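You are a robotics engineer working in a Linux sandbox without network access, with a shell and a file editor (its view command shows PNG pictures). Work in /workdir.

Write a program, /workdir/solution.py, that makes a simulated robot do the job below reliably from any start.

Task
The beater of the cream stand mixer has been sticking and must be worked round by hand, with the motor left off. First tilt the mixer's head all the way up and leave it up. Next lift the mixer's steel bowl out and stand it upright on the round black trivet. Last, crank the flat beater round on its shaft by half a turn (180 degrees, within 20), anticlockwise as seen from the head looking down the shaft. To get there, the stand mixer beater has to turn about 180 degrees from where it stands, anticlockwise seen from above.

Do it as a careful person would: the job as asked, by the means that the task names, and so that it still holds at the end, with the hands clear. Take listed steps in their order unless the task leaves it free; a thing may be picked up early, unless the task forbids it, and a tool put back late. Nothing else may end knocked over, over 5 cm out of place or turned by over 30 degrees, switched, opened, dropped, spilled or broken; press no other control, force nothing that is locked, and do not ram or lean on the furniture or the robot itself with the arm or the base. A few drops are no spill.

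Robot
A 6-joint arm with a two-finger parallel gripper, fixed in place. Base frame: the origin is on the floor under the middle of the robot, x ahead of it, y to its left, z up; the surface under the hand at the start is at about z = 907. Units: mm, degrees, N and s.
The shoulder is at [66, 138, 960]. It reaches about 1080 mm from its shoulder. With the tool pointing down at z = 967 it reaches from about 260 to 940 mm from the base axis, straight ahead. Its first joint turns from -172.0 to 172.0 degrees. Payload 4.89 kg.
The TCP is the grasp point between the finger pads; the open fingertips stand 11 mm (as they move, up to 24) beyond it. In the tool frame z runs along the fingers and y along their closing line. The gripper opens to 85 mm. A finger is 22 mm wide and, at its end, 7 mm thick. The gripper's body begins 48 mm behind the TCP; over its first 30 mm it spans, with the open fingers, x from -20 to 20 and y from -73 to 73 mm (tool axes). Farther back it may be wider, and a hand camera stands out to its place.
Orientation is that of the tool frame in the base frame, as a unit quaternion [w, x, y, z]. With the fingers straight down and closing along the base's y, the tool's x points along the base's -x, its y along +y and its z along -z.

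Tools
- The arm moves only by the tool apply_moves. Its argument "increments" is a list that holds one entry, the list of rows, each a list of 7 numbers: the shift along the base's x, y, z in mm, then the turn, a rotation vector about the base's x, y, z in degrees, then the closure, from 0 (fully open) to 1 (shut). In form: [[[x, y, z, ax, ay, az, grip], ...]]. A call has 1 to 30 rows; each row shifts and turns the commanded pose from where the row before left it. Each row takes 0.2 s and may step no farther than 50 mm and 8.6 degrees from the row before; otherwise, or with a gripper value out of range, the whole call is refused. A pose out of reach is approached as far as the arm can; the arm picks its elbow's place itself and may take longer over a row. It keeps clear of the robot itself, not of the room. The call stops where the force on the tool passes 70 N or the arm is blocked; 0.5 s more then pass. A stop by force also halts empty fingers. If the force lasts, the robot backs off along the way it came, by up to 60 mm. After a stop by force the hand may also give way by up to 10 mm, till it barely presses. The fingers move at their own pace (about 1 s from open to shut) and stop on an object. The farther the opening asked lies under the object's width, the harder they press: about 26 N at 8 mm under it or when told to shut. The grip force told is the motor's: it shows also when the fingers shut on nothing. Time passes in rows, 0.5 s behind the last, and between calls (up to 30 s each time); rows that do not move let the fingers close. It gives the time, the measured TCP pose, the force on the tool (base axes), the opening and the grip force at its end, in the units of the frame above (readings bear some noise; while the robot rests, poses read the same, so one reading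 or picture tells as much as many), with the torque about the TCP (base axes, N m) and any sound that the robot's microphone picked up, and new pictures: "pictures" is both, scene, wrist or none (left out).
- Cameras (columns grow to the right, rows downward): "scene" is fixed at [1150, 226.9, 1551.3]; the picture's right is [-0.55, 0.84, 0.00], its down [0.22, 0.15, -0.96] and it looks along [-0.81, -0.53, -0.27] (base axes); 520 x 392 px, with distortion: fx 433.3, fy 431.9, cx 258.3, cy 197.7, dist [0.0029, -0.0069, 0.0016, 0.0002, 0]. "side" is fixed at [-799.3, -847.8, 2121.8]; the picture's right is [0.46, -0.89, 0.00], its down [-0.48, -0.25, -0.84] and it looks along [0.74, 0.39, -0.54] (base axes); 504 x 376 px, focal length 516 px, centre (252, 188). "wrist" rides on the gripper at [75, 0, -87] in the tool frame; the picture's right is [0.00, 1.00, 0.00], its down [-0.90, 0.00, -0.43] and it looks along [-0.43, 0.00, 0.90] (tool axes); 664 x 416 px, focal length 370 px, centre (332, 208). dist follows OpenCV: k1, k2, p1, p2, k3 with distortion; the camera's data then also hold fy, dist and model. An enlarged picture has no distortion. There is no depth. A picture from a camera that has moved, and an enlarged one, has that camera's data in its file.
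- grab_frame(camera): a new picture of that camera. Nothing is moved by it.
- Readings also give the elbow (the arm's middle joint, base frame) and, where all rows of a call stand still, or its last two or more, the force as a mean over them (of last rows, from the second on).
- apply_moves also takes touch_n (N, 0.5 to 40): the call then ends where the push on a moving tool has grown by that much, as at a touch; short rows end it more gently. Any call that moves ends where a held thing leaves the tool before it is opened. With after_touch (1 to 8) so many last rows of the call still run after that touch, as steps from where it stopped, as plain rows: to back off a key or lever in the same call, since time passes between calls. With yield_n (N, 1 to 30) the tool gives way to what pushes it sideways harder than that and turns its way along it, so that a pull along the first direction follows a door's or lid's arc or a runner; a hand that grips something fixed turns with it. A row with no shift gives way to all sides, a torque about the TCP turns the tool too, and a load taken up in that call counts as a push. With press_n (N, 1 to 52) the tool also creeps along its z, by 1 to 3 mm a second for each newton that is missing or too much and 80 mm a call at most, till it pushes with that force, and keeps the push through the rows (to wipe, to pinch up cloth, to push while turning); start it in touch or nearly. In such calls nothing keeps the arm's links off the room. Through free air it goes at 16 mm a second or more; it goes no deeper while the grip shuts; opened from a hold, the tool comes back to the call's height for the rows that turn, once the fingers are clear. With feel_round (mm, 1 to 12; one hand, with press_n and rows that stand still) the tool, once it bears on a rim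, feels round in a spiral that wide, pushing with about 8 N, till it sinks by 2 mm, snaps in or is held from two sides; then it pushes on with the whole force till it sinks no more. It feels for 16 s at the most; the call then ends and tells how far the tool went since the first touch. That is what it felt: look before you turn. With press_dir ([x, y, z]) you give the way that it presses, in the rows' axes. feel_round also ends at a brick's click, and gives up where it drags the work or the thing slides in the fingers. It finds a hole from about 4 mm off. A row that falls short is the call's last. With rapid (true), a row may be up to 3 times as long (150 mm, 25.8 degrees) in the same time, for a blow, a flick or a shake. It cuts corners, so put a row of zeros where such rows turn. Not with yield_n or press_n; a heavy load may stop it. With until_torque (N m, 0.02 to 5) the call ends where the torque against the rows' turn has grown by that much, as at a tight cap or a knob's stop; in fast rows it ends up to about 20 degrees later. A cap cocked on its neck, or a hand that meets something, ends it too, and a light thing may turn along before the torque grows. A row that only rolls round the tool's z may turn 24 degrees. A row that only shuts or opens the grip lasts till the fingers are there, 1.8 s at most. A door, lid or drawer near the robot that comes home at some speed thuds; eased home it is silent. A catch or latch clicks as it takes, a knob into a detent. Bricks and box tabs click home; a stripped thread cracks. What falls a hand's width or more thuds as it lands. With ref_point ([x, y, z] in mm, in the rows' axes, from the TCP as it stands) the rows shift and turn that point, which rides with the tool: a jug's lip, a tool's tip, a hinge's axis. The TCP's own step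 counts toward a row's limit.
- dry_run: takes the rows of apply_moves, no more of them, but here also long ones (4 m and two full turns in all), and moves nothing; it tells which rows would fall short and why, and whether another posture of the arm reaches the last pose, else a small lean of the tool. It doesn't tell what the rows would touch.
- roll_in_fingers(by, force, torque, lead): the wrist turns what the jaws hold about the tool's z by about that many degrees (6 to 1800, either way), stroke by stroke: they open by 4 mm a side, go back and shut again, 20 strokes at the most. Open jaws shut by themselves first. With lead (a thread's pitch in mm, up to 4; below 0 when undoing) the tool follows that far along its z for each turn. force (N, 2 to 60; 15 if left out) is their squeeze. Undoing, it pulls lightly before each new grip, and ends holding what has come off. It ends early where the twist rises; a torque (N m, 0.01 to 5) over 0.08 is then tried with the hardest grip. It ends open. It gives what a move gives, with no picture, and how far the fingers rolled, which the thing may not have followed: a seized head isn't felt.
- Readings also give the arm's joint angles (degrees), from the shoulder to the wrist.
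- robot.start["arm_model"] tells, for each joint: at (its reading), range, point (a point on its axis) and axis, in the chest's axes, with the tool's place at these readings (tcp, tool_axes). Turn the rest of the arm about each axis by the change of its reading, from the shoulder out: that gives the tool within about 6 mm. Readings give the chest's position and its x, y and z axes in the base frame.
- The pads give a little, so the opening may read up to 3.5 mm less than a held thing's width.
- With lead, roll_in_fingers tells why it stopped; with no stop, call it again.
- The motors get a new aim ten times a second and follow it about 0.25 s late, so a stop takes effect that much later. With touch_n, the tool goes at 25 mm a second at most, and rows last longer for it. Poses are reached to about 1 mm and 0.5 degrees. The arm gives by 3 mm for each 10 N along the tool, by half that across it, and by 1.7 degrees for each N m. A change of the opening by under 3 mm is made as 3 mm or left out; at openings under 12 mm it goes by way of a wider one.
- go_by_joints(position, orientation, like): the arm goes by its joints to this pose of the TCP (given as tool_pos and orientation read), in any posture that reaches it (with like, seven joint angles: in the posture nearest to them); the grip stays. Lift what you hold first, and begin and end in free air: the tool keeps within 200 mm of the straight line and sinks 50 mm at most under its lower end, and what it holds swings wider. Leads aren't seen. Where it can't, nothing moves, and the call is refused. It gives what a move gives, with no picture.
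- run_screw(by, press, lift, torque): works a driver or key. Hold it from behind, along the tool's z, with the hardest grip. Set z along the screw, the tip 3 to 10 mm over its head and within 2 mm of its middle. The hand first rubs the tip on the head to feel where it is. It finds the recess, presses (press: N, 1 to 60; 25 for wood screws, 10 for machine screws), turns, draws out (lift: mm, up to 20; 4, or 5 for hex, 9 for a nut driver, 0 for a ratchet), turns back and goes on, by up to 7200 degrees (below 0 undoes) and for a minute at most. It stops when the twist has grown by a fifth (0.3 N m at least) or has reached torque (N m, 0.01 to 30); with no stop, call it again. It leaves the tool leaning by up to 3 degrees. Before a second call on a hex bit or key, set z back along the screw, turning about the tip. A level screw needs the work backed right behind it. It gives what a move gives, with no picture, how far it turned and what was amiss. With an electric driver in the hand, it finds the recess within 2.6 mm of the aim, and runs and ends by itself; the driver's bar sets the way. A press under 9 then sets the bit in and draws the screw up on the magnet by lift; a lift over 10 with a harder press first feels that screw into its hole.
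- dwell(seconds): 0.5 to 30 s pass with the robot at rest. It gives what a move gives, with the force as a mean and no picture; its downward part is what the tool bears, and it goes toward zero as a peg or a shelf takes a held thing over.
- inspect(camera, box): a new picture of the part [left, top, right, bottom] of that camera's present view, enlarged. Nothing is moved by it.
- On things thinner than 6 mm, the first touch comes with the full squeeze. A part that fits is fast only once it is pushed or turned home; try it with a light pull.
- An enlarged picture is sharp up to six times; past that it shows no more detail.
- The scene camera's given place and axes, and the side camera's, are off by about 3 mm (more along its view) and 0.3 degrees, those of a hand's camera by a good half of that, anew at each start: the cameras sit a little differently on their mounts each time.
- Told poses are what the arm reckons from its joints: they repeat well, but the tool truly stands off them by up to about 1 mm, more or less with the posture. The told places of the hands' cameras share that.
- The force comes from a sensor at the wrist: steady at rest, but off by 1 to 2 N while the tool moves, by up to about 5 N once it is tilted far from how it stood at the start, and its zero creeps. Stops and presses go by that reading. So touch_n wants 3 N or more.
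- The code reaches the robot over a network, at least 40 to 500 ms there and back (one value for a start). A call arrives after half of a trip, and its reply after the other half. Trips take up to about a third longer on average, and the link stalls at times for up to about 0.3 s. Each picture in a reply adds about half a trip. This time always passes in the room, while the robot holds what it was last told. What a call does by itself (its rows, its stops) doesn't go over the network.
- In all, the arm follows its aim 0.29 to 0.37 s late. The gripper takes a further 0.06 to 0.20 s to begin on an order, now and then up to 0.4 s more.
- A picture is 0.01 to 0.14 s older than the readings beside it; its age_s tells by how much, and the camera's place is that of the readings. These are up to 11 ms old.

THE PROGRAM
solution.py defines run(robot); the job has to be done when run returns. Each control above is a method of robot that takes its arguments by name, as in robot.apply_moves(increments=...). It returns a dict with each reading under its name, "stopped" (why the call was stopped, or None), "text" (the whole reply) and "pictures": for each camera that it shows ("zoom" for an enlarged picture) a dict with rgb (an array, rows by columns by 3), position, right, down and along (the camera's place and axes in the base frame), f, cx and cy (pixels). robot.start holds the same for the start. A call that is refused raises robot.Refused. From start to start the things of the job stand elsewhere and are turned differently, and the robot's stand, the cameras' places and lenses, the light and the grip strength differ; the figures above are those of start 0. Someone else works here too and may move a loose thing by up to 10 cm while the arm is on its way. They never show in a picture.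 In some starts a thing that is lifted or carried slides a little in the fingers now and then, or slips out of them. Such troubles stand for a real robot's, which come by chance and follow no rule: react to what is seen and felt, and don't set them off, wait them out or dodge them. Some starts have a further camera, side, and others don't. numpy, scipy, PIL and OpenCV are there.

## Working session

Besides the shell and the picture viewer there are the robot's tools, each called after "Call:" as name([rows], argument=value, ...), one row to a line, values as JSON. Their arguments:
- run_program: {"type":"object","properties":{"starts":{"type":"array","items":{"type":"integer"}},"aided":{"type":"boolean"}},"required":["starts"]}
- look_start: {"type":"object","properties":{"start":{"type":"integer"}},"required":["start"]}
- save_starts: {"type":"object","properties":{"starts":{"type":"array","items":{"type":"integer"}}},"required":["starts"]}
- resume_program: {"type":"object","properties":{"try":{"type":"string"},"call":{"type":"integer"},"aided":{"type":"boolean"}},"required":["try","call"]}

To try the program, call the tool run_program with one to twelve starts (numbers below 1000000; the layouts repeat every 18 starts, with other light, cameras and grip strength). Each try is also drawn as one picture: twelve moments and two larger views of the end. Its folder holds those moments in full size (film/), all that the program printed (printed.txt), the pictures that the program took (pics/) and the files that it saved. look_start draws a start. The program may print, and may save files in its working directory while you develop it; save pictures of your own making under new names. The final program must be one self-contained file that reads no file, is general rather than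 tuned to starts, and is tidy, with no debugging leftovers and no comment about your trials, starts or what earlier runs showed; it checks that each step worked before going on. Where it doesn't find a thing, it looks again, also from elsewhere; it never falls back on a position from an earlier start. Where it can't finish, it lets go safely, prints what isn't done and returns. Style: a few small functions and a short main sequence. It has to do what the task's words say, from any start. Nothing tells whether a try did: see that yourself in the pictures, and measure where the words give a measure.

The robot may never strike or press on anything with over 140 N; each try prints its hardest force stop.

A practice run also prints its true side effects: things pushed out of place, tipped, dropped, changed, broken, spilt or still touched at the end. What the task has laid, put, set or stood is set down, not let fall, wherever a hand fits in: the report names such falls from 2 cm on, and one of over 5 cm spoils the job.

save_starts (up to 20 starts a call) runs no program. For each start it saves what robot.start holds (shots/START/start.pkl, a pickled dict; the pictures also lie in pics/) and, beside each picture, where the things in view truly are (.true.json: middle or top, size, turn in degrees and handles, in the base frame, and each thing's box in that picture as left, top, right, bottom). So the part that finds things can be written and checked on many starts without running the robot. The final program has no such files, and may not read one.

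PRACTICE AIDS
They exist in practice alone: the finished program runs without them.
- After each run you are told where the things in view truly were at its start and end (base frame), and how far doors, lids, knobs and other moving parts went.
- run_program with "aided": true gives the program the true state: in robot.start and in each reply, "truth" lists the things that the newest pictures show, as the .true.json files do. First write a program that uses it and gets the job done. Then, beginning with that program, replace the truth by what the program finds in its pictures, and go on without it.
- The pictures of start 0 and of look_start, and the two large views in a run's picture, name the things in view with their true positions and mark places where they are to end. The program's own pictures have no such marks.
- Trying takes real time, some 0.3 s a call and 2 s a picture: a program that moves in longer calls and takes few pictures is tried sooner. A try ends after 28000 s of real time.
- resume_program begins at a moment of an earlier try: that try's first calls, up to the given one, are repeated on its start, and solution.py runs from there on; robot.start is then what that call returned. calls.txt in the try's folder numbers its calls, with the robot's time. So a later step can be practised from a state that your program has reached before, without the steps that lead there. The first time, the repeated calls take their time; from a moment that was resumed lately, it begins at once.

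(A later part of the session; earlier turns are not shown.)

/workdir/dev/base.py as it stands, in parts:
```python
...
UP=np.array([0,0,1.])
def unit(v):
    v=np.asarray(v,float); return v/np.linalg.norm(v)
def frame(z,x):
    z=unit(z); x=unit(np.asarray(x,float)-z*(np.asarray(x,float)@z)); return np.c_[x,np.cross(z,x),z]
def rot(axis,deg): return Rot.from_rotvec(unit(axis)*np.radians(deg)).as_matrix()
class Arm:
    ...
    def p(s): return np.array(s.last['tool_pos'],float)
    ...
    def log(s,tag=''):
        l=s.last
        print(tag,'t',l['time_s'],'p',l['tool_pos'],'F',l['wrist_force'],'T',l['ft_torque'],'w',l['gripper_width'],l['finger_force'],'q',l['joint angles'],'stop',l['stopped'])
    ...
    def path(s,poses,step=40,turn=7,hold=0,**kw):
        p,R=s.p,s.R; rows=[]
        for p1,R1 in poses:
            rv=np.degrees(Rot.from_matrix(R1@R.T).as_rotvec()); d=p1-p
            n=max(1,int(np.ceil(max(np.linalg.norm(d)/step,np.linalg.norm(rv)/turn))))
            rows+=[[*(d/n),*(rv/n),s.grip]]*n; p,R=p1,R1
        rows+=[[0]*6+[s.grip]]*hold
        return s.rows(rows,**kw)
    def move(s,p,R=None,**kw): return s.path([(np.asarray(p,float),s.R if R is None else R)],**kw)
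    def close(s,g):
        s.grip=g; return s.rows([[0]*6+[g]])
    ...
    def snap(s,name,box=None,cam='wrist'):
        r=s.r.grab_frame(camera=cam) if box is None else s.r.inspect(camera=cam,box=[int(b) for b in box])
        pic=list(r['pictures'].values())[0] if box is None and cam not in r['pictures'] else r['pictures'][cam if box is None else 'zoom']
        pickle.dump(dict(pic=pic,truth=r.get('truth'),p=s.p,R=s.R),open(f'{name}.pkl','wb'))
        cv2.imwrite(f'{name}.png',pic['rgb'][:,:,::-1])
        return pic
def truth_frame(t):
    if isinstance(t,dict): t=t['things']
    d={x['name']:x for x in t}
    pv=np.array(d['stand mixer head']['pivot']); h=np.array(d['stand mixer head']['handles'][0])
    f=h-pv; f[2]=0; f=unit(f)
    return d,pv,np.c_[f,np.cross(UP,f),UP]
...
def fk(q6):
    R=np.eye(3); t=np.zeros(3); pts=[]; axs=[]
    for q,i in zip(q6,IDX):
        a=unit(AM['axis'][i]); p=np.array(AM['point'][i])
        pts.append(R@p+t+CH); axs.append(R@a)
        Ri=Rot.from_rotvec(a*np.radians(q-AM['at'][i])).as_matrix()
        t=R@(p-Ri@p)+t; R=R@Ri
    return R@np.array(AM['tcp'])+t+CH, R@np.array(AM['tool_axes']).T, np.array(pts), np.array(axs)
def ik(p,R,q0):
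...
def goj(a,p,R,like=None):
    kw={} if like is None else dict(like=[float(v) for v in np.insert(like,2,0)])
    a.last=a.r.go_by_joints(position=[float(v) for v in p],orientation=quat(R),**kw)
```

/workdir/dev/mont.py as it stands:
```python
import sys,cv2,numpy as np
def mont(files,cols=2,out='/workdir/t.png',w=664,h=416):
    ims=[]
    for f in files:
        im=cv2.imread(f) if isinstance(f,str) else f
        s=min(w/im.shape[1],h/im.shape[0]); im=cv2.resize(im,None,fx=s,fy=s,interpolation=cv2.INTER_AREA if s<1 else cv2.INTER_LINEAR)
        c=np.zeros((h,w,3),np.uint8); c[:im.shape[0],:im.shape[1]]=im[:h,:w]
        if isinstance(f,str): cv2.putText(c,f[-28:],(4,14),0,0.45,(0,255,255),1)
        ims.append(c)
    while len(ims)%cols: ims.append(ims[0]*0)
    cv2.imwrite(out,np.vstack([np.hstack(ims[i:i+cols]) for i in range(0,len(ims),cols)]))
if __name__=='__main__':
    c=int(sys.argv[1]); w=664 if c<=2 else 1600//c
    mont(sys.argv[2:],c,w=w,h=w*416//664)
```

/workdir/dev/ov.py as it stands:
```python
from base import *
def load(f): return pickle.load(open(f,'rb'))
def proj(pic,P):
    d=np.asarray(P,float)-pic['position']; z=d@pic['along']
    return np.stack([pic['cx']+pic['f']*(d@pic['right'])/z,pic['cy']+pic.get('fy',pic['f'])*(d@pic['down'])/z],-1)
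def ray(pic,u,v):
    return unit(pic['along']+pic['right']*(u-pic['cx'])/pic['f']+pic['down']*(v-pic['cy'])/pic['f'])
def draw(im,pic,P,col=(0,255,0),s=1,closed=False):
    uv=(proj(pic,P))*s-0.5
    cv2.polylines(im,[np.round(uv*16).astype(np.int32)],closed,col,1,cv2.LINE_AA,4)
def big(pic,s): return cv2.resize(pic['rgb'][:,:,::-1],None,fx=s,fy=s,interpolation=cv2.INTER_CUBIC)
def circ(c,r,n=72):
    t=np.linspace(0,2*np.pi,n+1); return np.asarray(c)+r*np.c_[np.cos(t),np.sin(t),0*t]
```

```bash
cd /workdir/dev; cat > m2.py <<'E'
from ov import *
from mont import mont
ims=[]
for n,ax in [('g1',1),('g2',0)]:
    d=load(f'../runs/005_start0/{n}.pkl'); pic=d['pic']; s=2.0; im=big(pic,s); im=np.clip(im*1.8,0,255).astype(np.uint8)
    T=lambda P: d['p']+np.asarray(P,float)@d['R'].T
    ax=0 if n=='g1' else 1
    for k in range(-100,101,50):
        v=np.zeros(3); v[ax]=k; draw(im,pic,T([v+[0,0,25],v+[0,0,-250]]),(0,255,0) if k<=0 else (0,255,255),s)
    for z in range(0,-251,-50):
        v=np.zeros(3); v[ax]=100; draw(im,pic,T([v+[0,0,z],-v+[0,0,z]]),(0,255,0),s)
    ims.append(im)
mont(ims+['../runs/005_start0/b0.png','../runs/005_start0/b0s.png'],2,w=760,h=700)
E
python3 m2.py
```

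```text
(no output)
```

View /workdir/t.png

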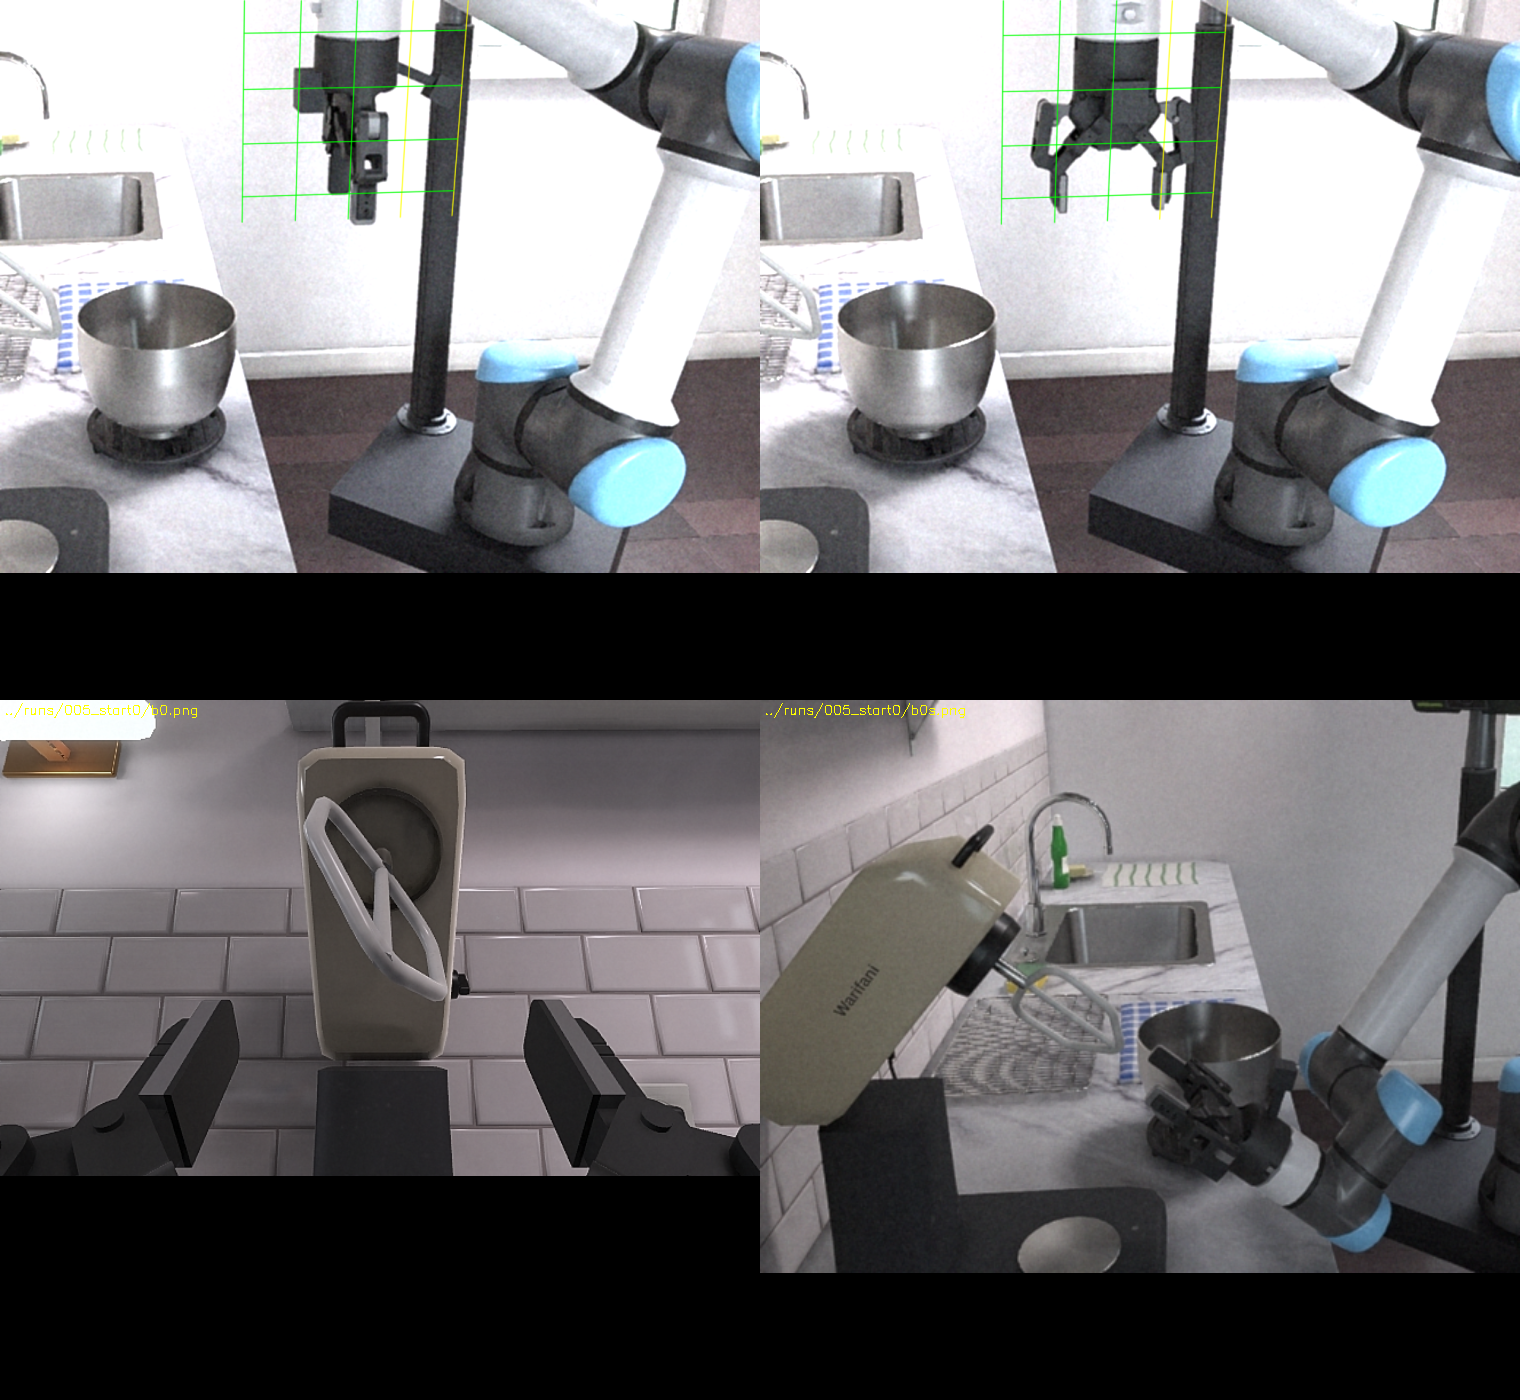

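```bash
cd /workdir/dev; cat > m3.py <<'E'
from ov import *
from mont import mont
pv=np.array([750,-516.2,1138]); f=unit([-0.617,0.787,0]); l=np.cross(UP,f); M=np.c_[f,l,UP]
Q=rot(l,-50)@M
H=lambda P: pv+np.asarray(P,float)@Q.T
pic=load('../runs/003_start0/frontz.pkl')['pic']
# back-project hand-picked points on the plane forward=205
for n,(u,v) in dict(top=(216,212),c1=(228,112),s1=(250,102),s1b=(325,100),k1=(345,110),tip=(413,212),tipend=(422,212),k2=(350,315),s2b=(325,322),s2=(250,321),c2=(226,310),shaft=(166,212)).items():
    d=Q.T@ray(pic,u,v); o=Q.T@(pic['position']-pv); print(n,o+d*(205-o[0])/d[0])
half=[(0,-77),(40,-79),(52,-90),(53,-128),(48,-136),(5,-168),(0,-169)]
def beater(th):
    e=np.array([-np.sin(np.radians(th)),np.cos(np.radians(th)),0])
    pts=half+[(-a,s) for a,s in half[::-1]]+[(0,-169)]
    return np.array([[205,0,s]+a*e for a,s in pts])
ims=[]
for n,th in [('003_start0/frontz',5),('003_start0/back',5),('005_start0/b0',59.4),('002_start0/v0z',None)]:
    pic=load(f'../runs/{n}.pkl')['pic']; im=big(pic,1.2)
    if th is not None: draw(im,pic,H(beater(th)),(0,255,0),1.2); draw(im,pic,H(circ([205,0,-30],42)),(0,0,255),1.2);  draw(im,pic,H([[272,-35,56],[302,-35,56],[302,35,56],[272,35,56]]),(0,0,255),1.2)
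    else: draw(im,pic,pv+beater(5)@M.T,(0,255,0),1.2)
    ims.append(im)
mont(ims,2,w=796,h=499)
import json
for s in range(18):
    d,pv,M=truth_frame(json.load(open(f'/workdir/shots/{s}/pics/000_scene.true.json')))
    print(s,pv,np.degrees(np.arctan2(M[1,0],M[0,0])).round(1),'trivet',M.T@(d['trivet']['top']-pv),'robot',M.T@([60,0,960]-pv), 'bowl yaw',d['mixer bowl']['yaw'])
E
python3 m3.py
```

```text
top [205.   -0.1 -62.1]
c1 [205.   51.5 -70.8]
s1 [205.   55.3 -85.9]
s1b [ 205.    52.  -131.8]
k1 [ 205.    46.4 -142.8]
tip [ 205.     0.2 -177. ]
tipend [ 205.     0.2 -181.2]
k2 [ 205.   -46.4 -145.3]
s2b [ 205.   -50.9 -131.5]
s2 [205.  -55.  -85.5]
c2 [205.  -50.9 -69. ]
shaft [205.   -0.3 -23.7]
0 [ 750. -517. 1138.] 128.3 trivet [ 367.7  269.1 -214. ] robot [ 833.3  221.4 -178. ] bowl yaw -142.0
1 [ 847. -341. 1143.] 140.0 trivet [ 384.3  287.2 -214. ] robot [ 822.1  244.7 -183. ] bowl yaw -130.0
2 [ 818. -510. 1140.] 132.2 trivet [ 363.4  282.  -214. ] robot [ 886.9  219.4 -180. ] bowl yaw -138.0
3 [ 840. -393. 1148.] 138.0 trivet [ 407.8  315.3 -214. ] robot [ 842.4  230.5 -188. ] bowl yaw -132.0
4 [ 822. -470. 1140.] 133.1 trivet [ 324.9  275.3 -214. ] robot [ 863.9  235.  -180. ] bowl yaw -137.0
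5 [ 891. -312. 1150.] 141.1 trivet [ 316.6  329.  -214. ] robot [ 842.5  279.4 -190. ] bowl yaw -129.0
6 [ 772. -513. 1151.] 128.8 trivet [ 352.7  282.2 -214. ] robot [ 846.   233.3 -191. ] bowl yaw -141.0
7 [ 806. -342. 1143.] 141.1 trivet [ 366.2  307.3 -214. ] robot [ 795.2  202.7 -183. ] bowl yaw -129.0
8 [ 775. -462. 1144.] 129.6 trivet [ 410.7  314.3 -214. ] robot [ 811.8  256.3 -184. ] bowl yaw -140.0
9 [ 794. -437. 1147.] 131.2 trivet [ 386.4  298.3 -214. ] robot [ 812.4  264.1 -187. ] bowl yaw -139.0
10 [ 853. -376. 1143.] 136.6 trivet [ 208.3  261.5 -214. ] robot [ 834.6  271.5 -183. ] bowl yaw -133.0
11 [ 841. -453. 1150.] 136.1 trivet [ 401.2  275.4 -214. ] robot [ 876.8  215.5 -190. ] bowl yaw -134.0
12 [ 755. -502. 1148.] 130.4 trivet [ 388.9  254.6 -214. ] robot [ 832.8  203.7 -188. ] bowl yaw -140.0
13 [ 827. -379. 1135.] 136.5 trivet [ 372.8  275.4 -214. ] robot [ 817.2  253.3 -175. ] bowl yaw -134.0
14 [ 753. -495. 1150.] 131.1 trivet [ 259.6  267.2 -214. ] robot [ 828.6  196.9 -190. ] bowl yaw -139.0
15 [ 840. -444. 1138.] 133.1 trivet [ 367.9  321.3 -214. ] robot [ 857.2  265.9 -178. ] bowl yaw -137.0
16 [ 847. -472. 1145.] 135.0 trivet [ 198.   250.3 -214. ] robot [ 890.2  222.7 -185. ] bowl yaw -135.0
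17 [ 848. -404. 1143.] 137.8 trivet [ 347.5  298.6 -214. ] robot [ 855.2  229.6 -183. ] bowl yaw -132.0
```

View /workdir/t.png

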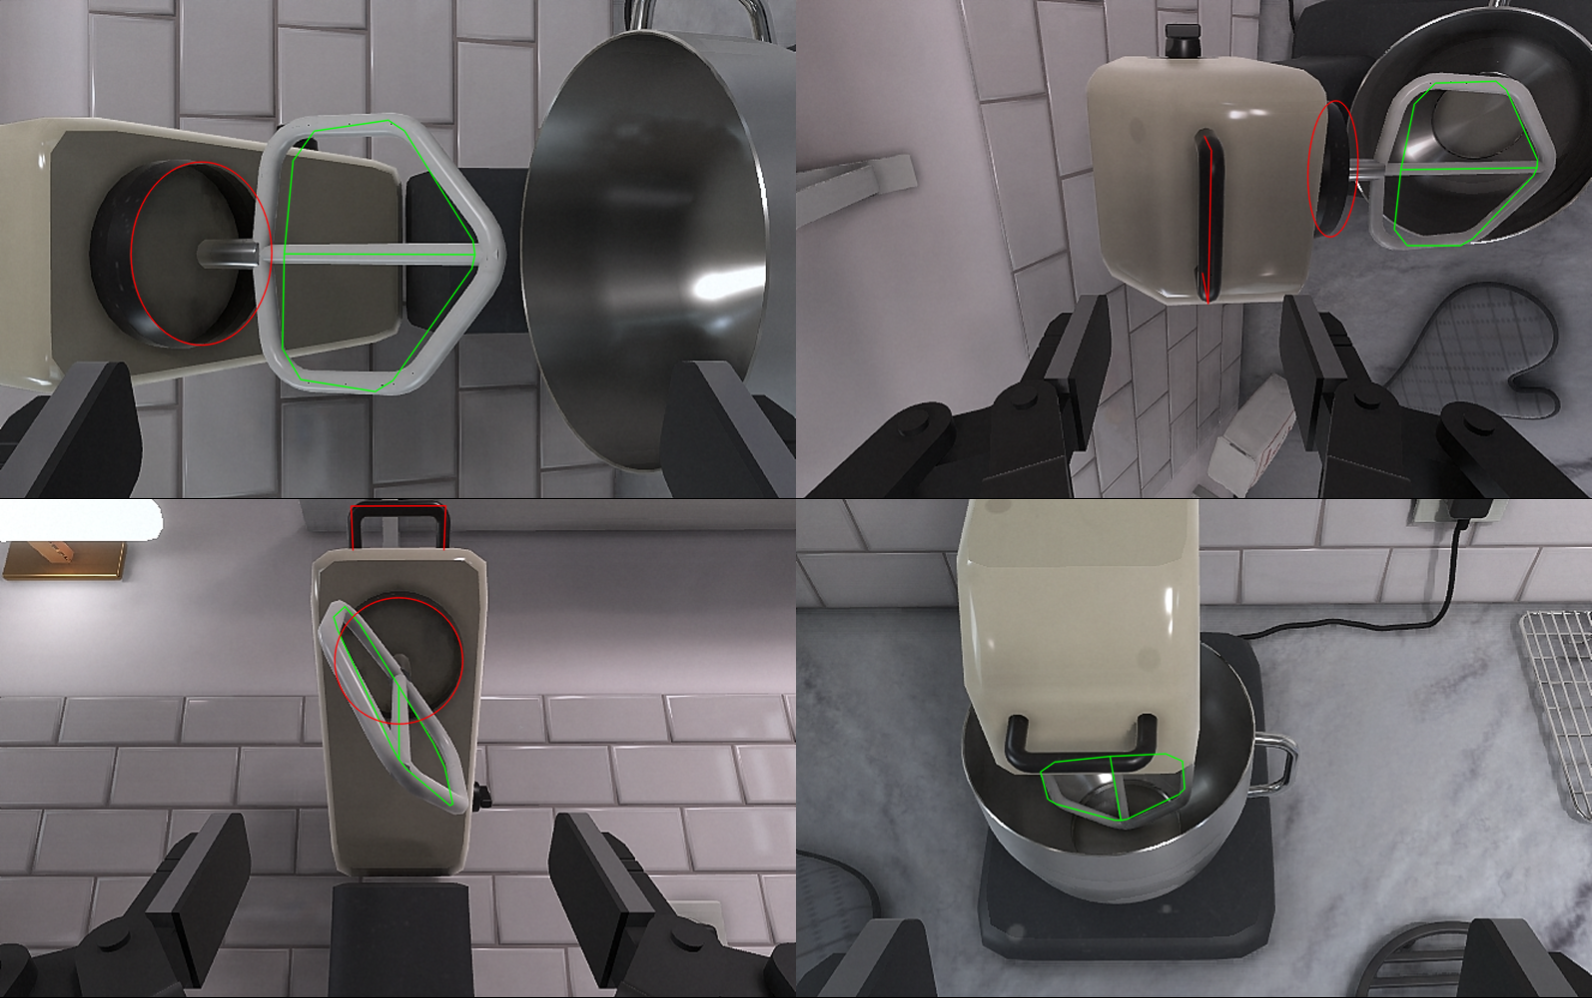

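```bash
cd /workdir/dev; tail -3 ../runs/005_start0/calls.txt; cat > e5.py <<'E'
def run(robot):
    a=Arm(robot)
    pv=np.array([750,-516.2,1138]); f=unit([-0.617,0.787,0]); l=np.cross(UP,f); M=np.c_[f,l,UP]
    Q=rot(l,-50); f2=Q@f; u2=Q@UP
    H=lambda *v: pv+Q@M@np.array(v,float)
    tr=lambda: print([(x['now'],x['pivot']) for x in a.r.grab_frame(camera='scene')['truth'] if 'beater' in x['name'] or 'head' in x['name']])
    R=frame(u2,rot(u2,55)@l)
    print(ik(H(205,0,-162),R,[-40,11,121,82,-99,-8]))
    R=frame(u2,-(rot(u2,55)@l))
    print(ik(H(205,0,-162),R,[-40,11,121,82,-99,-8]))
    a.move(H(205,0,-205)); a.move(H(205,0,-205),R); a.log('pre'); a.snap('pre')
    a.grip=0.5
    a.move(H(205,0,-162),R,step=15,hold=3); a.log('at'); a.snap('at')
    a.close(1); a.log('closed'); tr(); a.snap('closed')
    for k in range(1,8):
        a.move(H(205,0,-162),rot(u2,20*k)@R,hold=2); a.log(f'turn{20*k}'); print('  tz',np.array(a.last['ft_torque'])@u2); tr()
    a.snap('turned')
    a.close(0.4); a.log('open'); tr()
    a.move(H(205,0,-205)); a.snap('after'); tr()
E
cat base.py e5.py > ../solution.py
cat > clr.py <<'E'
from base import *
from scipy.spatial import cKDTree
def box(x0,x1,y0,y1,z0,z1,st=6):
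    g=np.stack(np.meshgrid(*[np.linspace(a,b,max(2,int(abs(b-a)/st)+1)) for a,b in((x0,x1),(y0,y1),(z0,z1))]),-1).reshape(-1,3); return g
def cyl(r,z0,z1):
    t=np.linspace(0,6.283,30); return np.array([[r*np.cos(a),r*np.sin(a),z] for a in t for z in np.linspace(z0,z1,25)])
def gripper(w):
    h=w/2
    return np.vstack([box(-11,11,-h-8,h+8,-15,24),box(-14,14,-h-22,h+22,-40,-15),box(-20,20,-58-h*.35,58+h*.35,-90,-45),cyl(41,-290,-90),box(-60,-38,-16,16,-122,-78),box(62,102,-20,20,-118,-80)])
half=np.array([(0,-57),(45,-61),(57,-70),(60,-86),(57,-133),(50,-148),(8,-178),(0,-181)],float)
pr=np.vstack([np.linspace(a,b,6) for a,b in zip(half[:-1],half[1:])])
t=np.linspace(0,6.283,60)
B=np.array([[205+r*np.cos(a),r*np.sin(a),s] for r,s in pr for a in t])
HD=np.vstack([box(-30,275,-62,62,-5,115,10),cyl(43,-28,-5)+[205,0,0]])
Q=rot([0,1,0],-50)
tree=cKDTree(np.vstack([B,HD])@Q.T)
f,l=np.eye(3)[:2]
if __name__=='__main__':
  for phi in [0,20,40,50,60,70,75]:
    out=[]
    for tilt in [-45,-30,25,35,45,55]:
        r=f*np.cos(np.radians(phi))+l*np.sin(np.radians(phi)); tt=np.cross(r,UP)
        z=-UP*np.cos(np.radians(tilt))-tt*np.sin(np.radians(tilt))
        R=rot(np.cross(UP,r),3)@frame(z,tt*np.sign(tilt))
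        g=np.array([205,0,-42])+r*98-UP*10
        d=[tree.query(p+gripper(w)@R.T)[0].min() for p,w in[(g,30),(g+UP*20,6),(g-R[:,2]*55,30),(g+UP*50,30)]]
        out.append('%d:'%tilt+'/'.join('%2d'%v for v in d))
    print(phi,'  '.join(out))
E
python3 clr.py
```

```text
80 121.3 s grab_frame
81 121.7 s inspect
82 122.3 s grab_frame
0 -45:20/ 8/18/ 1  -30: 2/ 1/ 0/ 0  25: 1/ 1/ 1/ 0  35: 8/ 2/ 2/ 0  45:20/ 8/18/ 1  55:29/20/34/ 1
20 -45:21/ 9/22/ 0  -30: 5/ 2/ 1/ 0  25: 1/ 0/ 0/ 0  35: 5/ 1/ 1/ 0  45:18/ 6/18/ 0  55:24/17/35/ 0
40 -45:24/13/27/ 1  -30: 4/ 1/ 2/ 0  25: 1/ 0/ 1/ 0  35: 1/ 0/ 0/ 0  45:11/ 0/12/ 0  55:27/10/29/ 0
50 -45:27/15/30/ 1  -30: 6/ 1/ 6/ 0  25: 0/ 0/ 0/ 0  35: 3/ 0/ 1/ 0  45: 9/ 1/ 7/ 0  55:23/ 8/24/ 0
60 -45:29/17/31/ 1  -30:10/ 1/ 7/ 0  25: 1/ 0/ 1/ 0  35: 4/ 1/ 1/ 0  45:10/ 3/ 7/ 1  55:22/ 9/21/ 1
70 -45:31/20/31/ 0  -30:12/ 4/ 6/ 1  25: 2/ 1/ 1/ 0  35: 5/ 1/ 0/ 0  45:14/ 6/11/ 1  55:24/14/23/ 1
75 -45:32/21/31/ 0  -30:13/ 4/ 5/ 1  25: 2/ 0/ 0/ 1  35: 7/ 2/ 2/ 1  45:16/ 6/13/ 1  55:26/16/25/ 0
```

Call:
resume_program(try="005_start0", call=79, aided=true)

```text
start 0: the program ran to its end; ended at 151 s after 28 calls; force stops 0; side effects: none; picture: runs/006_start0/film.png
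truly, at the start (base frame, mm): stand mixer head middle [673.0, -419.0, 1191.0], turned to -0.0 degrees (shut 0.0, open 50.0); mixer bowl middle [609.0, -367.0, 1021.0], turned -142.0 degrees; trivet top [311.0, -395.0, 924.0], turned -140.0 degrees; stand mixer beater middle [623.0, -356.0, 1033.0], turned to 0.0 degrees (shut 0.0, open 180.0); front right hob knob middle [504.0, 228.0, 920.0], turned to 0.0 degrees (shut 0.0, open 180.0); back right hob knob middle [448.0, 299.0, 920.0], turned to 0.0 degrees (shut 0.0, open 180.0); back left hob knob middle [393.0, 370.0, 920.0], turned to 0.0 degrees (shut 0.0, open 180.0); hob grate middle [716.0, 339.0, 927.0], turned -52.0 degrees; oven temperature dial middle [377.0, 123.0, 813.0], turned to 0.0 degrees (shut 0.0, open 260.0)
truly, at the end (base frame, mm): stand mixer head middle [726.0, -486.0, 1267.0], turned to 49.9 degrees (shut 0.0, open 50.0); mixer bowl middle [295.0, -405.0, 999.0], turned -141.0 degrees; stand mixer beater middle [619.0, -349.0, 1227.0], turned to 195.2 degrees (shut 0.0, open 180.0); stand mixer middle [666.0, -410.0, 1018.0], turned -142.0 degrees; stand mixer speed dial middle [699.0, -570.0, 1212.0], turned to 0.0 degrees (shut 0.0, open 120.0); trivet middle [311.0, -395.0, 915.0], turned -140.0 degrees; oven glove middle [860.0, -75.0, 920.0], turned -162.0 degrees
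truly, parts that move: stand mixer head turns from 0 (shut) to 50 (open) degrees: -0 at the start, -0 to 50 on the way, 49.9 at the end; stand mixer beater turns from 0 (shut) to 180 (open) degrees: 0 at the start, 0 to 195.2 on the way, 195.2 at the end; front right hob knob turns from 0 (shut) to 180 (open) degrees: 0 at the start, 0 to 0 on the way, 0 at the end; back right hob knob turns from 0 (shut) to 180 (open) degrees: 0 at the start, 0 to 0 on the way, 0 at the end; back left hob knob turns from 0 (shut) to 180 (open) degrees: 0 at the start, 0 to 0 on the way, 0 at the end; oven temperature dial turns from 0 (shut) to 260 (open) degrees: 0 at the start, 0 to 0 on the way, 0 at the end; stand mixer speed dial turns from 0 (shut) to 120 (open) degrees: 0 at the start, 0 to 0 on the way, 0 at the end
[572.2, -289.2, 1162.4] F [-3.8, -0.3, -4.1] T [-0.41, 0.13, 0.42] w 84.8 0.0 q [-38.4, 10.7, 0.0, 128.4, 90.1, -100.1, -43.8] stop None
at t 126.5 p [592.0, -314.1, 1191.3] F [-3.9, -0.2, -4.7] T [-0.45, 0.1, 0.43] w 42.9 0.1 q [-39.3, 10.3, 0.0, 122.4, 83.2, -99.6, -42.9] stop None
closed t 128.5 p [592.4, -314.0, 1191.1] F [-2.0, 0.2, -4.4] T [-0.43, 0.1, 0.42] w 8.2 26.3 q [-39.2, 10.4, 0.0, 122.3, 83.3, -99.7, -42.9] stop None
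[(50.0, [750.0, -516.0, 1138.0]), (55.3, [648.0, -386.0, 1266.0])]
turn20 t 131.1 p [592.3, -314.0, 1191.2] F [-2.3, 3.1, -4.3] T [-0.17, 0.31, 0.44] w 8.2 25.5 q [-39.3, 10.5, 0.0, 122.4, 83.5, -99.6, -23.1] stop None
  tz 0.01559203352414913
[(50.0, [750.0, -516.0, 1138.0]), (75.0, [648.0, -386.0, 1266.0])]
turn40 t 133.4 p [592.1, -314.1, 1191.2] F [0.0, 6.0, -3.8] T [-0.2, 0.24, 0.39] w 8.2 26.1 q [-39.4, 10.4, 0.0, 122.4, 83.5, -99.5, -3.4] stop None
  tz 0.011473746169196183
[(50.0, [750.0, -516.0, 1138.0]), (94.7, [648.0, -386.0, 1266.0])]
turn60 t 135.8 p [592.0, -314.3, 1191.2] F [-2.0, 7.1, -2.8] T [-0.51, 0.05, 0.43] w 8.2 26.1 q [-39.4, 10.6, 0.0, 122.4, 83.7, -99.5, 17.1] stop None
  tz 0.005211482726694046
[(50.0, [750.0, -516.0, 1138.0]), (115.2, [648.0, -386.0, 1266.0])]
turn80 t 138.1 p [591.9, -314.4, 1191.1] F [-1.7, 6.2, -2.6] T [-0.42, 0.29, 0.59] w 8.2 25.3 q [-39.3, 10.6, 0.0, 122.4, 83.7, -99.7, 36.9] stop None
  tz 0.005908436066534286
[(50.0, [750.0, -516.0, 1138.0]), (135.0, [648.0, -386.0, 1266.0])]
turn100 t 140.4 p [591.9, -314.6, 1190.9] F [-2.3, 7.5, -2.6] T [-0.36, 0.13, 0.41] w 8.2 26.1 q [-39.3, 10.6, 0.0, 122.4, 83.6, -99.6, 56.6] stop None
  tz 0.015022328283050142
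[(50.0, [750.0, -516.0, 1138.0]), (154.7, [648.0, -386.0, 1266.0])]
turn120 t 142.7 p [591.7, -314.9, 1190.7] F [-3.9, 9.7, -2.1] T [-0.32, 0.14, 0.4] w 8.2 25.9 q [-39.4, 10.6, 0.0, 122.4, 83.6, -99.6, 76.6] stop None
  tz 0.02147128585225301
[(49.9, [750.0, -516.0, 1138.0]), (174.6, [648.0, -386.0, 1266.0])]
turn140 t 145.0 p [591.8, -315.0, 1190.5] F [-6.2, 9.0, -4.6] T [-0.45, 0.07, 0.42] w 8.2 25.1 q [-39.4, 10.6, 0.0, 122.4, 83.6, -99.5, 97.1] stop None
  tz 0.01508455965861707
[(49.9, [750.0, -516.0, 1138.0]), (195.2, [648.0, -386.0, 1266.0])]
open t 148.0 p [591.8, -315.0, 1190.5] F [-4.2, -0.2, -4.4] T [-0.43, 0.13, 0.45] w 51.5 0.1 q [-39.4, 10.5, 0.0, 122.4, 83.6, -99.5, 97.1] stop None
[(49.9, [750.0, -516.0, 1138.0]), (195.2, [648.0, -386.0, 1266.0])]
[(49.9, [750.0, -516.0, 1138.0]), (195.2, [648.0, -386.0, 1266.0])]
```

```bash
cd /workdir/dev; cat > ik1.py <<'E'
from clr import *
import json
np.set_printoptions(precision=0)
for phi,tilt in [(55,52),(45,-48),(20,-50),(60,-45)]:
  print('phi',phi,'tilt',tilt)
  r=f*np.cos(np.radians(phi))+l*np.sin(np.radians(phi)); tt=np.cross(r,UP)
  z=-UP*np.cos(np.radians(tilt))-tt*np.sin(np.radians(tilt))
  R=rot(np.cross(UP,r),5)@frame(z,tt*np.sign(tilt))
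  g=np.array([205,0,-42])+r*98-UP*10
  print([round(tree.query(p+gripper(w)@R.T)[0].min()) for p,w in[(g,30),(g+UP*10,6),(g+UP*20,6),(g-R[:,2]*55,30)]])
  for s in [0,5,7,8,10,14,16]:
    d,pv,M=truth_frame(json.load(open(f'/workdir/shots/{s}/pics/000_scene.true.json')))
    q=ik(pv+M@g,M@R,[-45,0,100,120,90,0 if tilt>0 else -90]); T=np.array(d['trivet']['top'])+M@(r*98)+UP*140
    qs=q
    for k in np.linspace(0,1,8): qs=ik((pv+M@g)*(1-k)+k*T,M@R,qs)
    print('  ',s,q,qs,[M.T@(x-pv)+[0,0,231] for x in fk(qs)[2][3:5]])
E
python3 ik1.py
```

```text
phi 55 tilt 52
[17, 11, 6, 17]
   0 [-38.   7. 116. 165. 124.  38.] [-91. -26. 148. 174.  83.   1.] [array([716., 309., 227.]), array([635., 211., 227.])]
   5 [-19.  10. 109. 158. 128.  44.] [-71. -14. 140. 177.  90.   6.] [array([655., 386., 226.]), array([589., 278., 226.])]
   7 [-26.   1. 122. 166. 123.  37.] [-98. -34. 150. 165.  69. -11.] [array([729., 298., 230.]), array([620., 232., 230.])]
   8 [-31.   6. 116. 161. 127.  43.] [-109.  -48.  153.  154.   69.  -11.] [array([773., 306., 230.]), array([665., 240., 230.])]
   10 [-24.  10. 112. 160. 128.  43.] [-59.   2. 127. 180. 103.  16.] [array([522., 349., 228.]), array([489., 227., 228.])]
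   14 [-38.   4. 117. 165. 122.  35.] [-80.  -6. 134. 179.  90.   7.] [array([597., 326., 226.]), array([532., 217., 226.])]
   16 [-32.  13. 108. 164. 123.  37.] [-63.  11. 117. 178. 101.  15.] [array([516., 334., 227.]), array([477., 213., 227.])]
phi 45 tilt -48
[29, 24, 17, 34]
   0 [ -62.   27.   66.   53.   62. -158.] [ -92.   14.   86.   53.   83. -180.] [array([453., 530., 392.]), array([371., 432., 392.])]
   5 [ -44.   29.   62.   53.   59. -154.] [ -75.   22.   75.   49.   80. -178.] [array([398., 598., 392.]), array([323., 495., 392.])]
   7 [ -51.   22.   73.   53.   63. -160.] [ -86.   14.   86.   52.   88. -185.] [array([457., 552., 393.]), array([364., 465., 393.])]
   8 [ -58.   24.   70.   55.   60. -156.] [ -96.    7.   94.   53.   87. -184.] [array([500., 562., 393.]), array([410., 473., 393.])]
   10 [ -49.   28.   65.   54.   59. -154.] [ -71.   32.   60.   46.   74. -171.] [array([280., 549., 390.]), array([222., 436., 390.])]
   14 [ -61.   27.   65.   50.   63. -160.] [ -84.   29.   65.   46.   80. -177.] [array([341., 537., 392.]), array([267., 434., 392.])]
   16 [ -54.   37.   51.   47.   61. -157.] [ -72.   46.   37.   37.   74. -172.] [array([270., 537., 390.]), array([212., 425., 390.])]
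phi 20 tilt -50
[27, 22, 15, 30]
   0 [ -64.   14.   88.   73.   47. -136.] [ -99.    4.  100.   57.   70. -168.] [array([549., 518., 385.]), array([456., 431., 385.])]
   5 [ -45.   15.   86.   77.   45. -129.] [ -81.   11.   90.   55.   66. -165.] [array([495., 588., 383.]), array([410., 494., 383.])]
   7 [ -54.    9.   93.   70.   49. -140.] [ -94.    5.   98.   54.   75. -174.] [array([550., 539., 387.]), array([446., 466., 387.])]
   8 [ -60.   11.   92.   76.   46. -133.] [-105.   -3.  105.   54.   75. -173.] [array([594., 547., 387.]), array([491., 473., 387.])]
   10 [ -51.   14.   88.   77.   45. -130.] [ -75.   20.   81.   59.   59. -156.] [array([380., 543., 378.]), array([314., 435., 378.])]
   14 [ -64.   13.   87.   69.   49. -139.] [ -90.   17.   82.   54.   65. -164.] [array([438., 529., 383.]), array([354., 433., 383.])]
   16 [ -56.   21.   78.   70.   47. -135.] [ -76.   30.   65.   54.   59. -156.] [array([370., 532., 378.]), array([304., 424., 378.])]
phi 60 tilt -45
[29, 24, 17, 32]
   0 [ -59.   35.   53.   46.   71. -167.] [ -87.   18.   81.   53.   90. -187.] [array([407., 515., 399.]), array([333., 412., 399.])]
   5 [ -42.   37.   48.   44.   68. -163.] [ -71.   26.   68.   49.   88. -185.] [array([352., 582., 398.]), array([284., 475., 399.])]
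   7 [ -49.   29.   62.   48.   72. -169.] [ -81.   17.   82.   53.   95. -192.] [array([412., 538., 398.]), array([327., 443., 398.])]
   8 [ -55.   32.   58.   48.   69. -165.] [ -91.   10.   90.   55.   94. -191.] [array([455., 549., 398.]), array([373., 452., 398.])]
   10 [ -47.   36.   51.   46.   68. -164.] [ -67.   38.   49.   43.   82. -179.] [array([233., 532., 398.]), array([181., 416., 398.])]
   14 [ -59.   34.   53.   44.   72. -169.] [ -81.   33.   57.   45.   88. -185.] [array([295., 521., 398.]), array([228., 413., 398.])]
   16 [ -52.   46.   33.   37.   71. -167.] [ -70.   57.   15.   27.   83. -180.] [array([224., 520., 398.]), array([171., 404., 398.])]
```

```bash
cd /workdir/dev; cat > ik2.py <<'E'
from clr import *
import json
np.set_printoptions(precision=0)
def pose(phi,tilt,cam,lean=4):
  r=f*np.cos(np.radians(phi))+l*np.sin(np.radians(phi)); tt=np.cross(r,UP)
  z=-UP*np.cos(np.radians(tilt))-tt*np.sin(np.radians(tilt))
  R=rot(np.cross(UP,r),lean)@frame(z,tt*np.sign(tilt)*cam)
  return r,np.array([205,0,-42])+r*98-UP*10,R
for phi in [20,40,55,70,90,115,125]:
  out=[]
  for tilt,cam in [(55,1),(-40,-1),(-45,-1),(-50,-1),(-55,-1)]:
    r,g,R=pose(phi,tilt,cam)
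    out.append(str(tilt)+':'+'/'.join('%2d'%tree.query(p+gripper(w)@R.T)[0].min() for p,w in[(g,30),(g+UP*10,6),(g+UP*20,6),(g-R[:,2]*55,30)]))
  print(phi,'   '.join(out))
E
python3 ik2.py
```

```text
20 55:25/25/17/34   -40:13/ 9/ 3/14   -45:15/15/ 9/22   -50:16/15/14/30   -55:17/15/15/38
40 55:26/18/10/29   -40:16/13/ 8/19   -45:16/16/13/27   -50:16/16/17/35   -55:18/18/19/44
55 55:22/15/ 8/22   -40:19/17/11/22   -45:19/18/16/30   -50:19/19/20/38   -55:21/21/23/44
70 55:24/20/14/24   -40:22/21/15/23   -45:22/22/20/31   -50:23/24/24/38   -55:26/26/27/43
90 55:31/27/20/32   -40: 6/ 5/ 4/ 5   -45: 4/ 5/ 5/ 4   -50: 5/ 4/ 3/ 5   -55: 3/ 4/ 4/ 3
115 55:32/27/20/34   -40: 0/ 0/ 0/ 0   -45: 0/ 0/ 0/ 0   -50: 0/ 0/ 0/ 0   -55: 0/ 0/ 0/ 0
125 55:33/29/23/35   -40: 1/ 0/ 0/ 0   -45: 0/ 1/ 0/ 0   -50: 0/ 0/ 1/ 0   -55: 0/ 0/ 0/ 0
```

```bash
cd /workdir/dev; cat > a1.py <<'E'
LEVEL=[0,100,100,90,0]
def W(pv,M,*v): return pv+M@np.array(v,float)
def view(cam,target,up,row=9):
    C=frame(np.asarray(target)-cam,up)@rot([0,1,0],row*-1)
    R=C@rot([0,1,0],25.5)
    return cam-R@np.array([75,0,-87.]),R
def things(a,cam='side'):
    out={}
    for c in ['scene']:
        for x in a.r.grab_frame(camera=c)['truth']: out[x['name']]=x
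    return out
def run(robot):
    a=Arm(robot); rs=np.random.RandomState(int(robot.start['tool_pos'][0]*10))
    D={}
    def snap(n):
        r=robot.grab_frame(camera='wrist'); D.update({x['name']:x for x in r['truth']})
        pickle.dump(dict(pic=r['pictures']['wrist'],truth=dict(D),seen=[x['name'] for x in r['truth']],p=a.p,R=a.R,w=r.get('gripper_width',a.last['gripper_width'])),open(f'{n}.pkl','wb'))
        cv2.imwrite(f'{n}.png',r['pictures']['wrist']['rgb'][:,:,::-1])
        a.log(n); print('    ',{k[-6:]:(v.get('centre',v.get('top')),v.get('now',v.get('tilt'))) for k,v in D.items() if k in('stand mixer head','mixer bowl','trivet','stand mixer beater') and k in [x['name'] for x in r['truth']]})
    D.update({x['name']:x for x in robot.start['truth']})
    d,pv,M=truth_frame(robot.start['truth']); f,l=M[:,0],M[:,1]
    C=np.array(d['stand mixer head']['centre'])+np.r_[rs.uniform(-40,40,2),0]
    dr=unit((C-[60,0,0])*[1,1,0]); brg=np.degrees(np.arctan2(dr[1],dr[0]))-15
    if a.p[2]<1400: a.move([a.p[0]-80,a.p[1],1440])
    goj(a,*view(C-dr*330+UP*300,C-UP*40,-UP),[brg,0,60,80,90,0]); snap('v1')
    d,pv,M=truth_frame(list(D.values())); f,l=M[:,0],M[:,1]
    a.move(*view(W(pv,M,470,0,330),W(pv,M,220,0,60),-UP)); snap('v2')
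    R0=frame(-f,l)
    a.path([(W(pv,M,420,0,190),rot(l,-30)@R0),(W(pv,M,400,0,56),R0)]); snap('v3')
    d,pv,M=truth_frame(list(D.values())); f,l=M[:,0],M[:,1]; R0=frame(-f,l)
    a.grip=0.5
    a.move(W(pv,M,340,0,56),R0)
    a.move(W(pv,M,309,0,56),R0,step=15,touch_n=8); a.log('at')
    a.close(1); a.log('clamp'); a.close(0.8); a.log('ease')
    arc=lambda t:(pv+rot(l,-t)@M@[309,0,56],rot(l,-t)@R0)
    a.path([arc(t) for t in np.linspace(0,46,17)[1:]]); a.log('46')
    a.path([arc(t) for t in np.linspace(46,55,10)[1:]],touch_n=8); a.log('top')
    v=M.T@(a.p-pv); print('angle',np.degrees(np.arctan2(v[2],v[0])-np.arctan2(56,309)))
    a.close(0.45)
    a.move(a.p-a.R[:,2]*70); snap('v4')
    # bowl grasp frame
    phi=np.radians(55); r=f*np.cos(phi)+l*np.sin(phi); t=np.cross(UP,r)
    z=-UP*np.cos(np.radians(48))-t*np.sin(np.radians(48))
    Rg=rot(t,4)@frame(z,UP)
    a.grip=0
    a.move(W(pv,M,330,60,330),rot(l,-70)@R0)
    a.move(*view(W(pv,M,340,400,290),W(pv,M,300,250,-214),-l)); snap('v5')
    c=np.array(D['mixer bowl']['centre'],float); yw=np.radians(D['mixer bowl']['yaw']); c=c-18.5*np.array([np.cos(yw),np.sin(yw),0])+UP*75
    g=c+r*98-UP*10
    a.grip=0.62
    a.move(g+r*60+UP*150-Rg[:,2]*90,Rg); snap('v6')
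    a.move(g-Rg[:,2]*70); snap('v7')
    c=np.array(D['mixer bowl']['centre'],float); yw=np.radians(D['mixer bowl']['yaw']); c=c-18.5*np.array([np.cos(yw),np.sin(yw),0])+UP*75
    g=c+r*98-UP*10
    a.move(g,Rg,step=15,touch_n=6,hold=3); a.log('at'); F0=np.array(a.last['wrist_force'])
    a.close(1); a.log('pinch')
    a.path([(g+UP*8,Rg),(g+UP*18+r*10,Rg)],step=5,hold=3); snap('v8')
    T=np.array(D['trivet']['top'])
    turn=np.degrees(np.arctan2(T[1],T[0]-60)-np.arctan2(c[1],c[0]-60))
    def hold(cc,k):
        Q=rot(UP,turn*k); return cc+Q@(g-c),Q@Rg
    c1=c+l*110+f*25+UP*18
    a.path([hold(c1,0.3)],step=20,hold=2); snap('v9')
    T=np.array(D['trivet']['top'])
    c2=np.r_[T[:2],c1[2]]
    a.path([hold(c2,1)],step=20,hold=3); snap('v10')
    print(things(a).get('trivet'),things(a).get('mixer bowl'))
    a.move(a.p-UP*60,step=5,touch_n=9); a.log('down'); print('height over nominal',a.p[2]-(T[2]+140))
    a.close(0.62); a.log('open')
    a.move(a.p-a.R[:,2]*60); 
    a.move(a.p+UP*60); snap('v11')
    a.grip=0
    a.move(*view(T+UP*400-unit((T-[60,0,0])*[1,1,0])*0+l*200,T+UP*60,-l)); snap('v12')
    # crank
    a.move(W(pv,M,470,100,180),frame(-UP,f)); a.log('pre flip')
    Q=rot(l,-50); f2=Q@f; u2=Q@UP; H=lambda *v: pv+Q@M@np.array(v,float)
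    goj(a,W(pv,M,360,0,130),frame(-f,UP),[brg,0,110,20,-100,0]); snap('v13')
    a.move(H(205,0,-240),rot(l,22)@frame(u2,f2)); snap('v14')
    a.move(H(205,0,-240),rot(l,22)@frame(u2,l)); snap('v15')
E
cat base.py a1.py > ../solution.py
```

```text
(no output)
```

Call:
run_program(starts=[0,5], aided=true)

```text
start 0: the program crashed; ended at 2 s after 2 calls; force stops 0; side effects: mixer head was not taken as far as it goes; picture: runs/007_start0/film.png
truly, at the start (base frame, mm): stand mixer head middle [673.0, -419.0, 1191.0], turned to -0.0 degrees (shut 0.0, open 50.0); mixer bowl middle [609.0, -367.0, 1021.0], turned -142.0 degrees; trivet top [311.0, -395.0, 924.0], turned -140.0 degrees; stand mixer beater middle [623.0, -356.0, 1033.0], turned to 0.0 degrees (shut 0.0, open 180.0); front right hob knob middle [504.0, 228.0, 920.0], turned to 0.0 degrees (shut 0.0, open 180.0); back right hob knob middle [448.0, 299.0, 920.0], turned to 0.0 degrees (shut 0.0, open 180.0); back left hob knob middle [393.0, 370.0, 920.0], turned to 0.0 degrees (shut 0.0, open 180.0); hob grate middle [716.0, 339.0, 927.0], turned -52.0 degrees; oven temperature dial middle [377.0, 123.0, 813.0], turned to 0.0 degrees (shut 0.0, open 260.0)
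truly, at the end (base frame, mm): stand mixer head middle [673.0, -419.0, 1191.0], turned to -0.0 degrees (shut 0.0, open 50.0); mixer bowl middle [609.0, -367.0, 1021.0], turned -142.0 degrees; trivet top [311.0, -395.0, 924.0], turned -140.0 degrees; stand mixer beater middle [623.0, -356.0, 1033.0], turned to 0.0 degrees (shut 0.0, open 180.0)
truly, parts that move: stand mixer head turns from 0 (shut) to 50 (open) degrees: -0 at the start, -0 to -0 on the way, -0 at the end; stand mixer beater turns from 0 (shut) to 180 (open) degrees: 0 at the start, 0 to 0 on the way, 0 at the end; front right hob knob turns from 0 (shut) to 180 (open) degrees: 0 at the start, 0 to 0 on the way, 0 at the end; back right hob knob turns from 0 (shut) to 180 (open) degrees: 0 at the start, 0 to 0 on the way, 0 at the end; back left hob knob turns from 0 (shut) to 180 (open) degrees: 0 at the start, 0 to 0 on the way, 0 at the end; oven temperature dial turns from 0 (shut) to 260 (open) degrees: 0 at the start, 0 to 0 on the way, 0 at the end
Traceback (most recent call last):
  File "solution.py", line 102, in run
    goj(a,*view(C-dr*330+UP*300,C-UP*40,-UP),[brg,0,60,80,90,0]); snap('v1')
    ~~~^^^^^^^^^^^^^^^^^^^^^^^^^^^^^^^^^^^^^^^^^^^^^^^^^^^^^^^^^
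  File "solution.py", line 77, in goj
    a.last=a.r.go_by_joints(position=[float(v) for v in p],orientation=quat(R),**kw)
           ~~~~~~~~~~~~~~~~^^^^^^^^^^^^^^^^^^^^^^^^^^^^^^^^^^^^^^^^^^^^^^^^^^^^^^^^^
Refused: it found no way there; nothing moved

start 5: the program crashed; ended at 0 s after 1 calls; force stops 0; side effects: mixer head was not taken as far as it goes; picture: runs/007_start5/film.png
truly, at the start (base frame, mm): stand mixer head middle [795.0, -233.0, 1203.0], turned to -0.0 degrees (shut 0.0, open 50.0); mixer bowl middle [720.0, -197.0, 1033.0], turned -129.0 degrees; trivet top [438.0, -369.0, 936.0], turned -120.0 degrees; stand mixer beater middle [732.0, -183.0, 1045.0], turned to 0.0 degrees (shut 0.0, open 180.0)
truly, at the end (base frame, mm): stand mixer head middle [795.0, -233.0, 1203.0], turned to -0.0 degrees (shut 0.0, open 50.0); mixer bowl middle [720.0, -197.0, 1033.0], turned -129.0 degrees; trivet top [438.0, -369.0, 936.0], turned -120.0 degrees; stand mixer beater middle [732.0, -183.0, 1045.0], turned to 0.0 degrees (shut 0.0, open 180.0)
truly, parts that move: stand mixer head turns from 0 (shut) to 50 (open) degrees: -0 at the start, -0 to -0 on the way, -0 at the end; stand mixer beater turns from 0 (shut) to 180 (open) degrees: 0 at the start, 0 to 0 on the way, 0 at the end
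Traceback (most recent call last):
  File "solution.py", line 102, in run
    goj(a,*view(C-dr*330+UP*300,C-UP*40,-UP),[brg,0,60,80,90,0]); snap('v1')
    ~~~^^^^^^^^^^^^^^^^^^^^^^^^^^^^^^^^^^^^^^^^^^^^^^^^^^^^^^^^^
  File "solution.py", line 77, in goj
    a.last=a.r.go_by_joints(position=[float(v) for v in p],orientation=quat(R),**kw)
           ~~~~~~~~~~~~~~~~^^^^^^^^^^^^^^^^^^^^^^^^^^^^^^^^^^^^^^^^^^^^^^^^^^^^^^^^^
Refused: it found no way there; nothing moved
```

```bash
cd /workdir/dev; cat > e6.py <<'E'
def run(robot):
    a=Arm(robot)
    p=np.array([582.2,-165.6,1460.7]); R=Rot.from_quat([0.1484631050591898, 0.9596243107826928, -0.03652772700643107,0.2361050904804245]).as_matrix()
    rv=np.degrees(Rot.from_matrix(R@a.R.T).as_rotvec())
    print(robot.dry_run(increments=[[[*map(float,p-a.p),*map(float,rv),0]]])['text'])
    q=ik(p,R,[-35,0,50,80,80,0])
    for dp,like in [(0,[-34,0,60,80,90,0]),(0,q),(0,None),(-60,[-34,0,60,80,90,0]),(-120,[-34,0,60,80,90,0])]:
        try:
            goj(a,p+UP*dp,R,like); a.log(f'ok {dp} {like}')
        except robot.Refused as e: print('refused',dp,like,e)
E
cat base.py e6.py > ../solution.py
```

```text
(no output)
```

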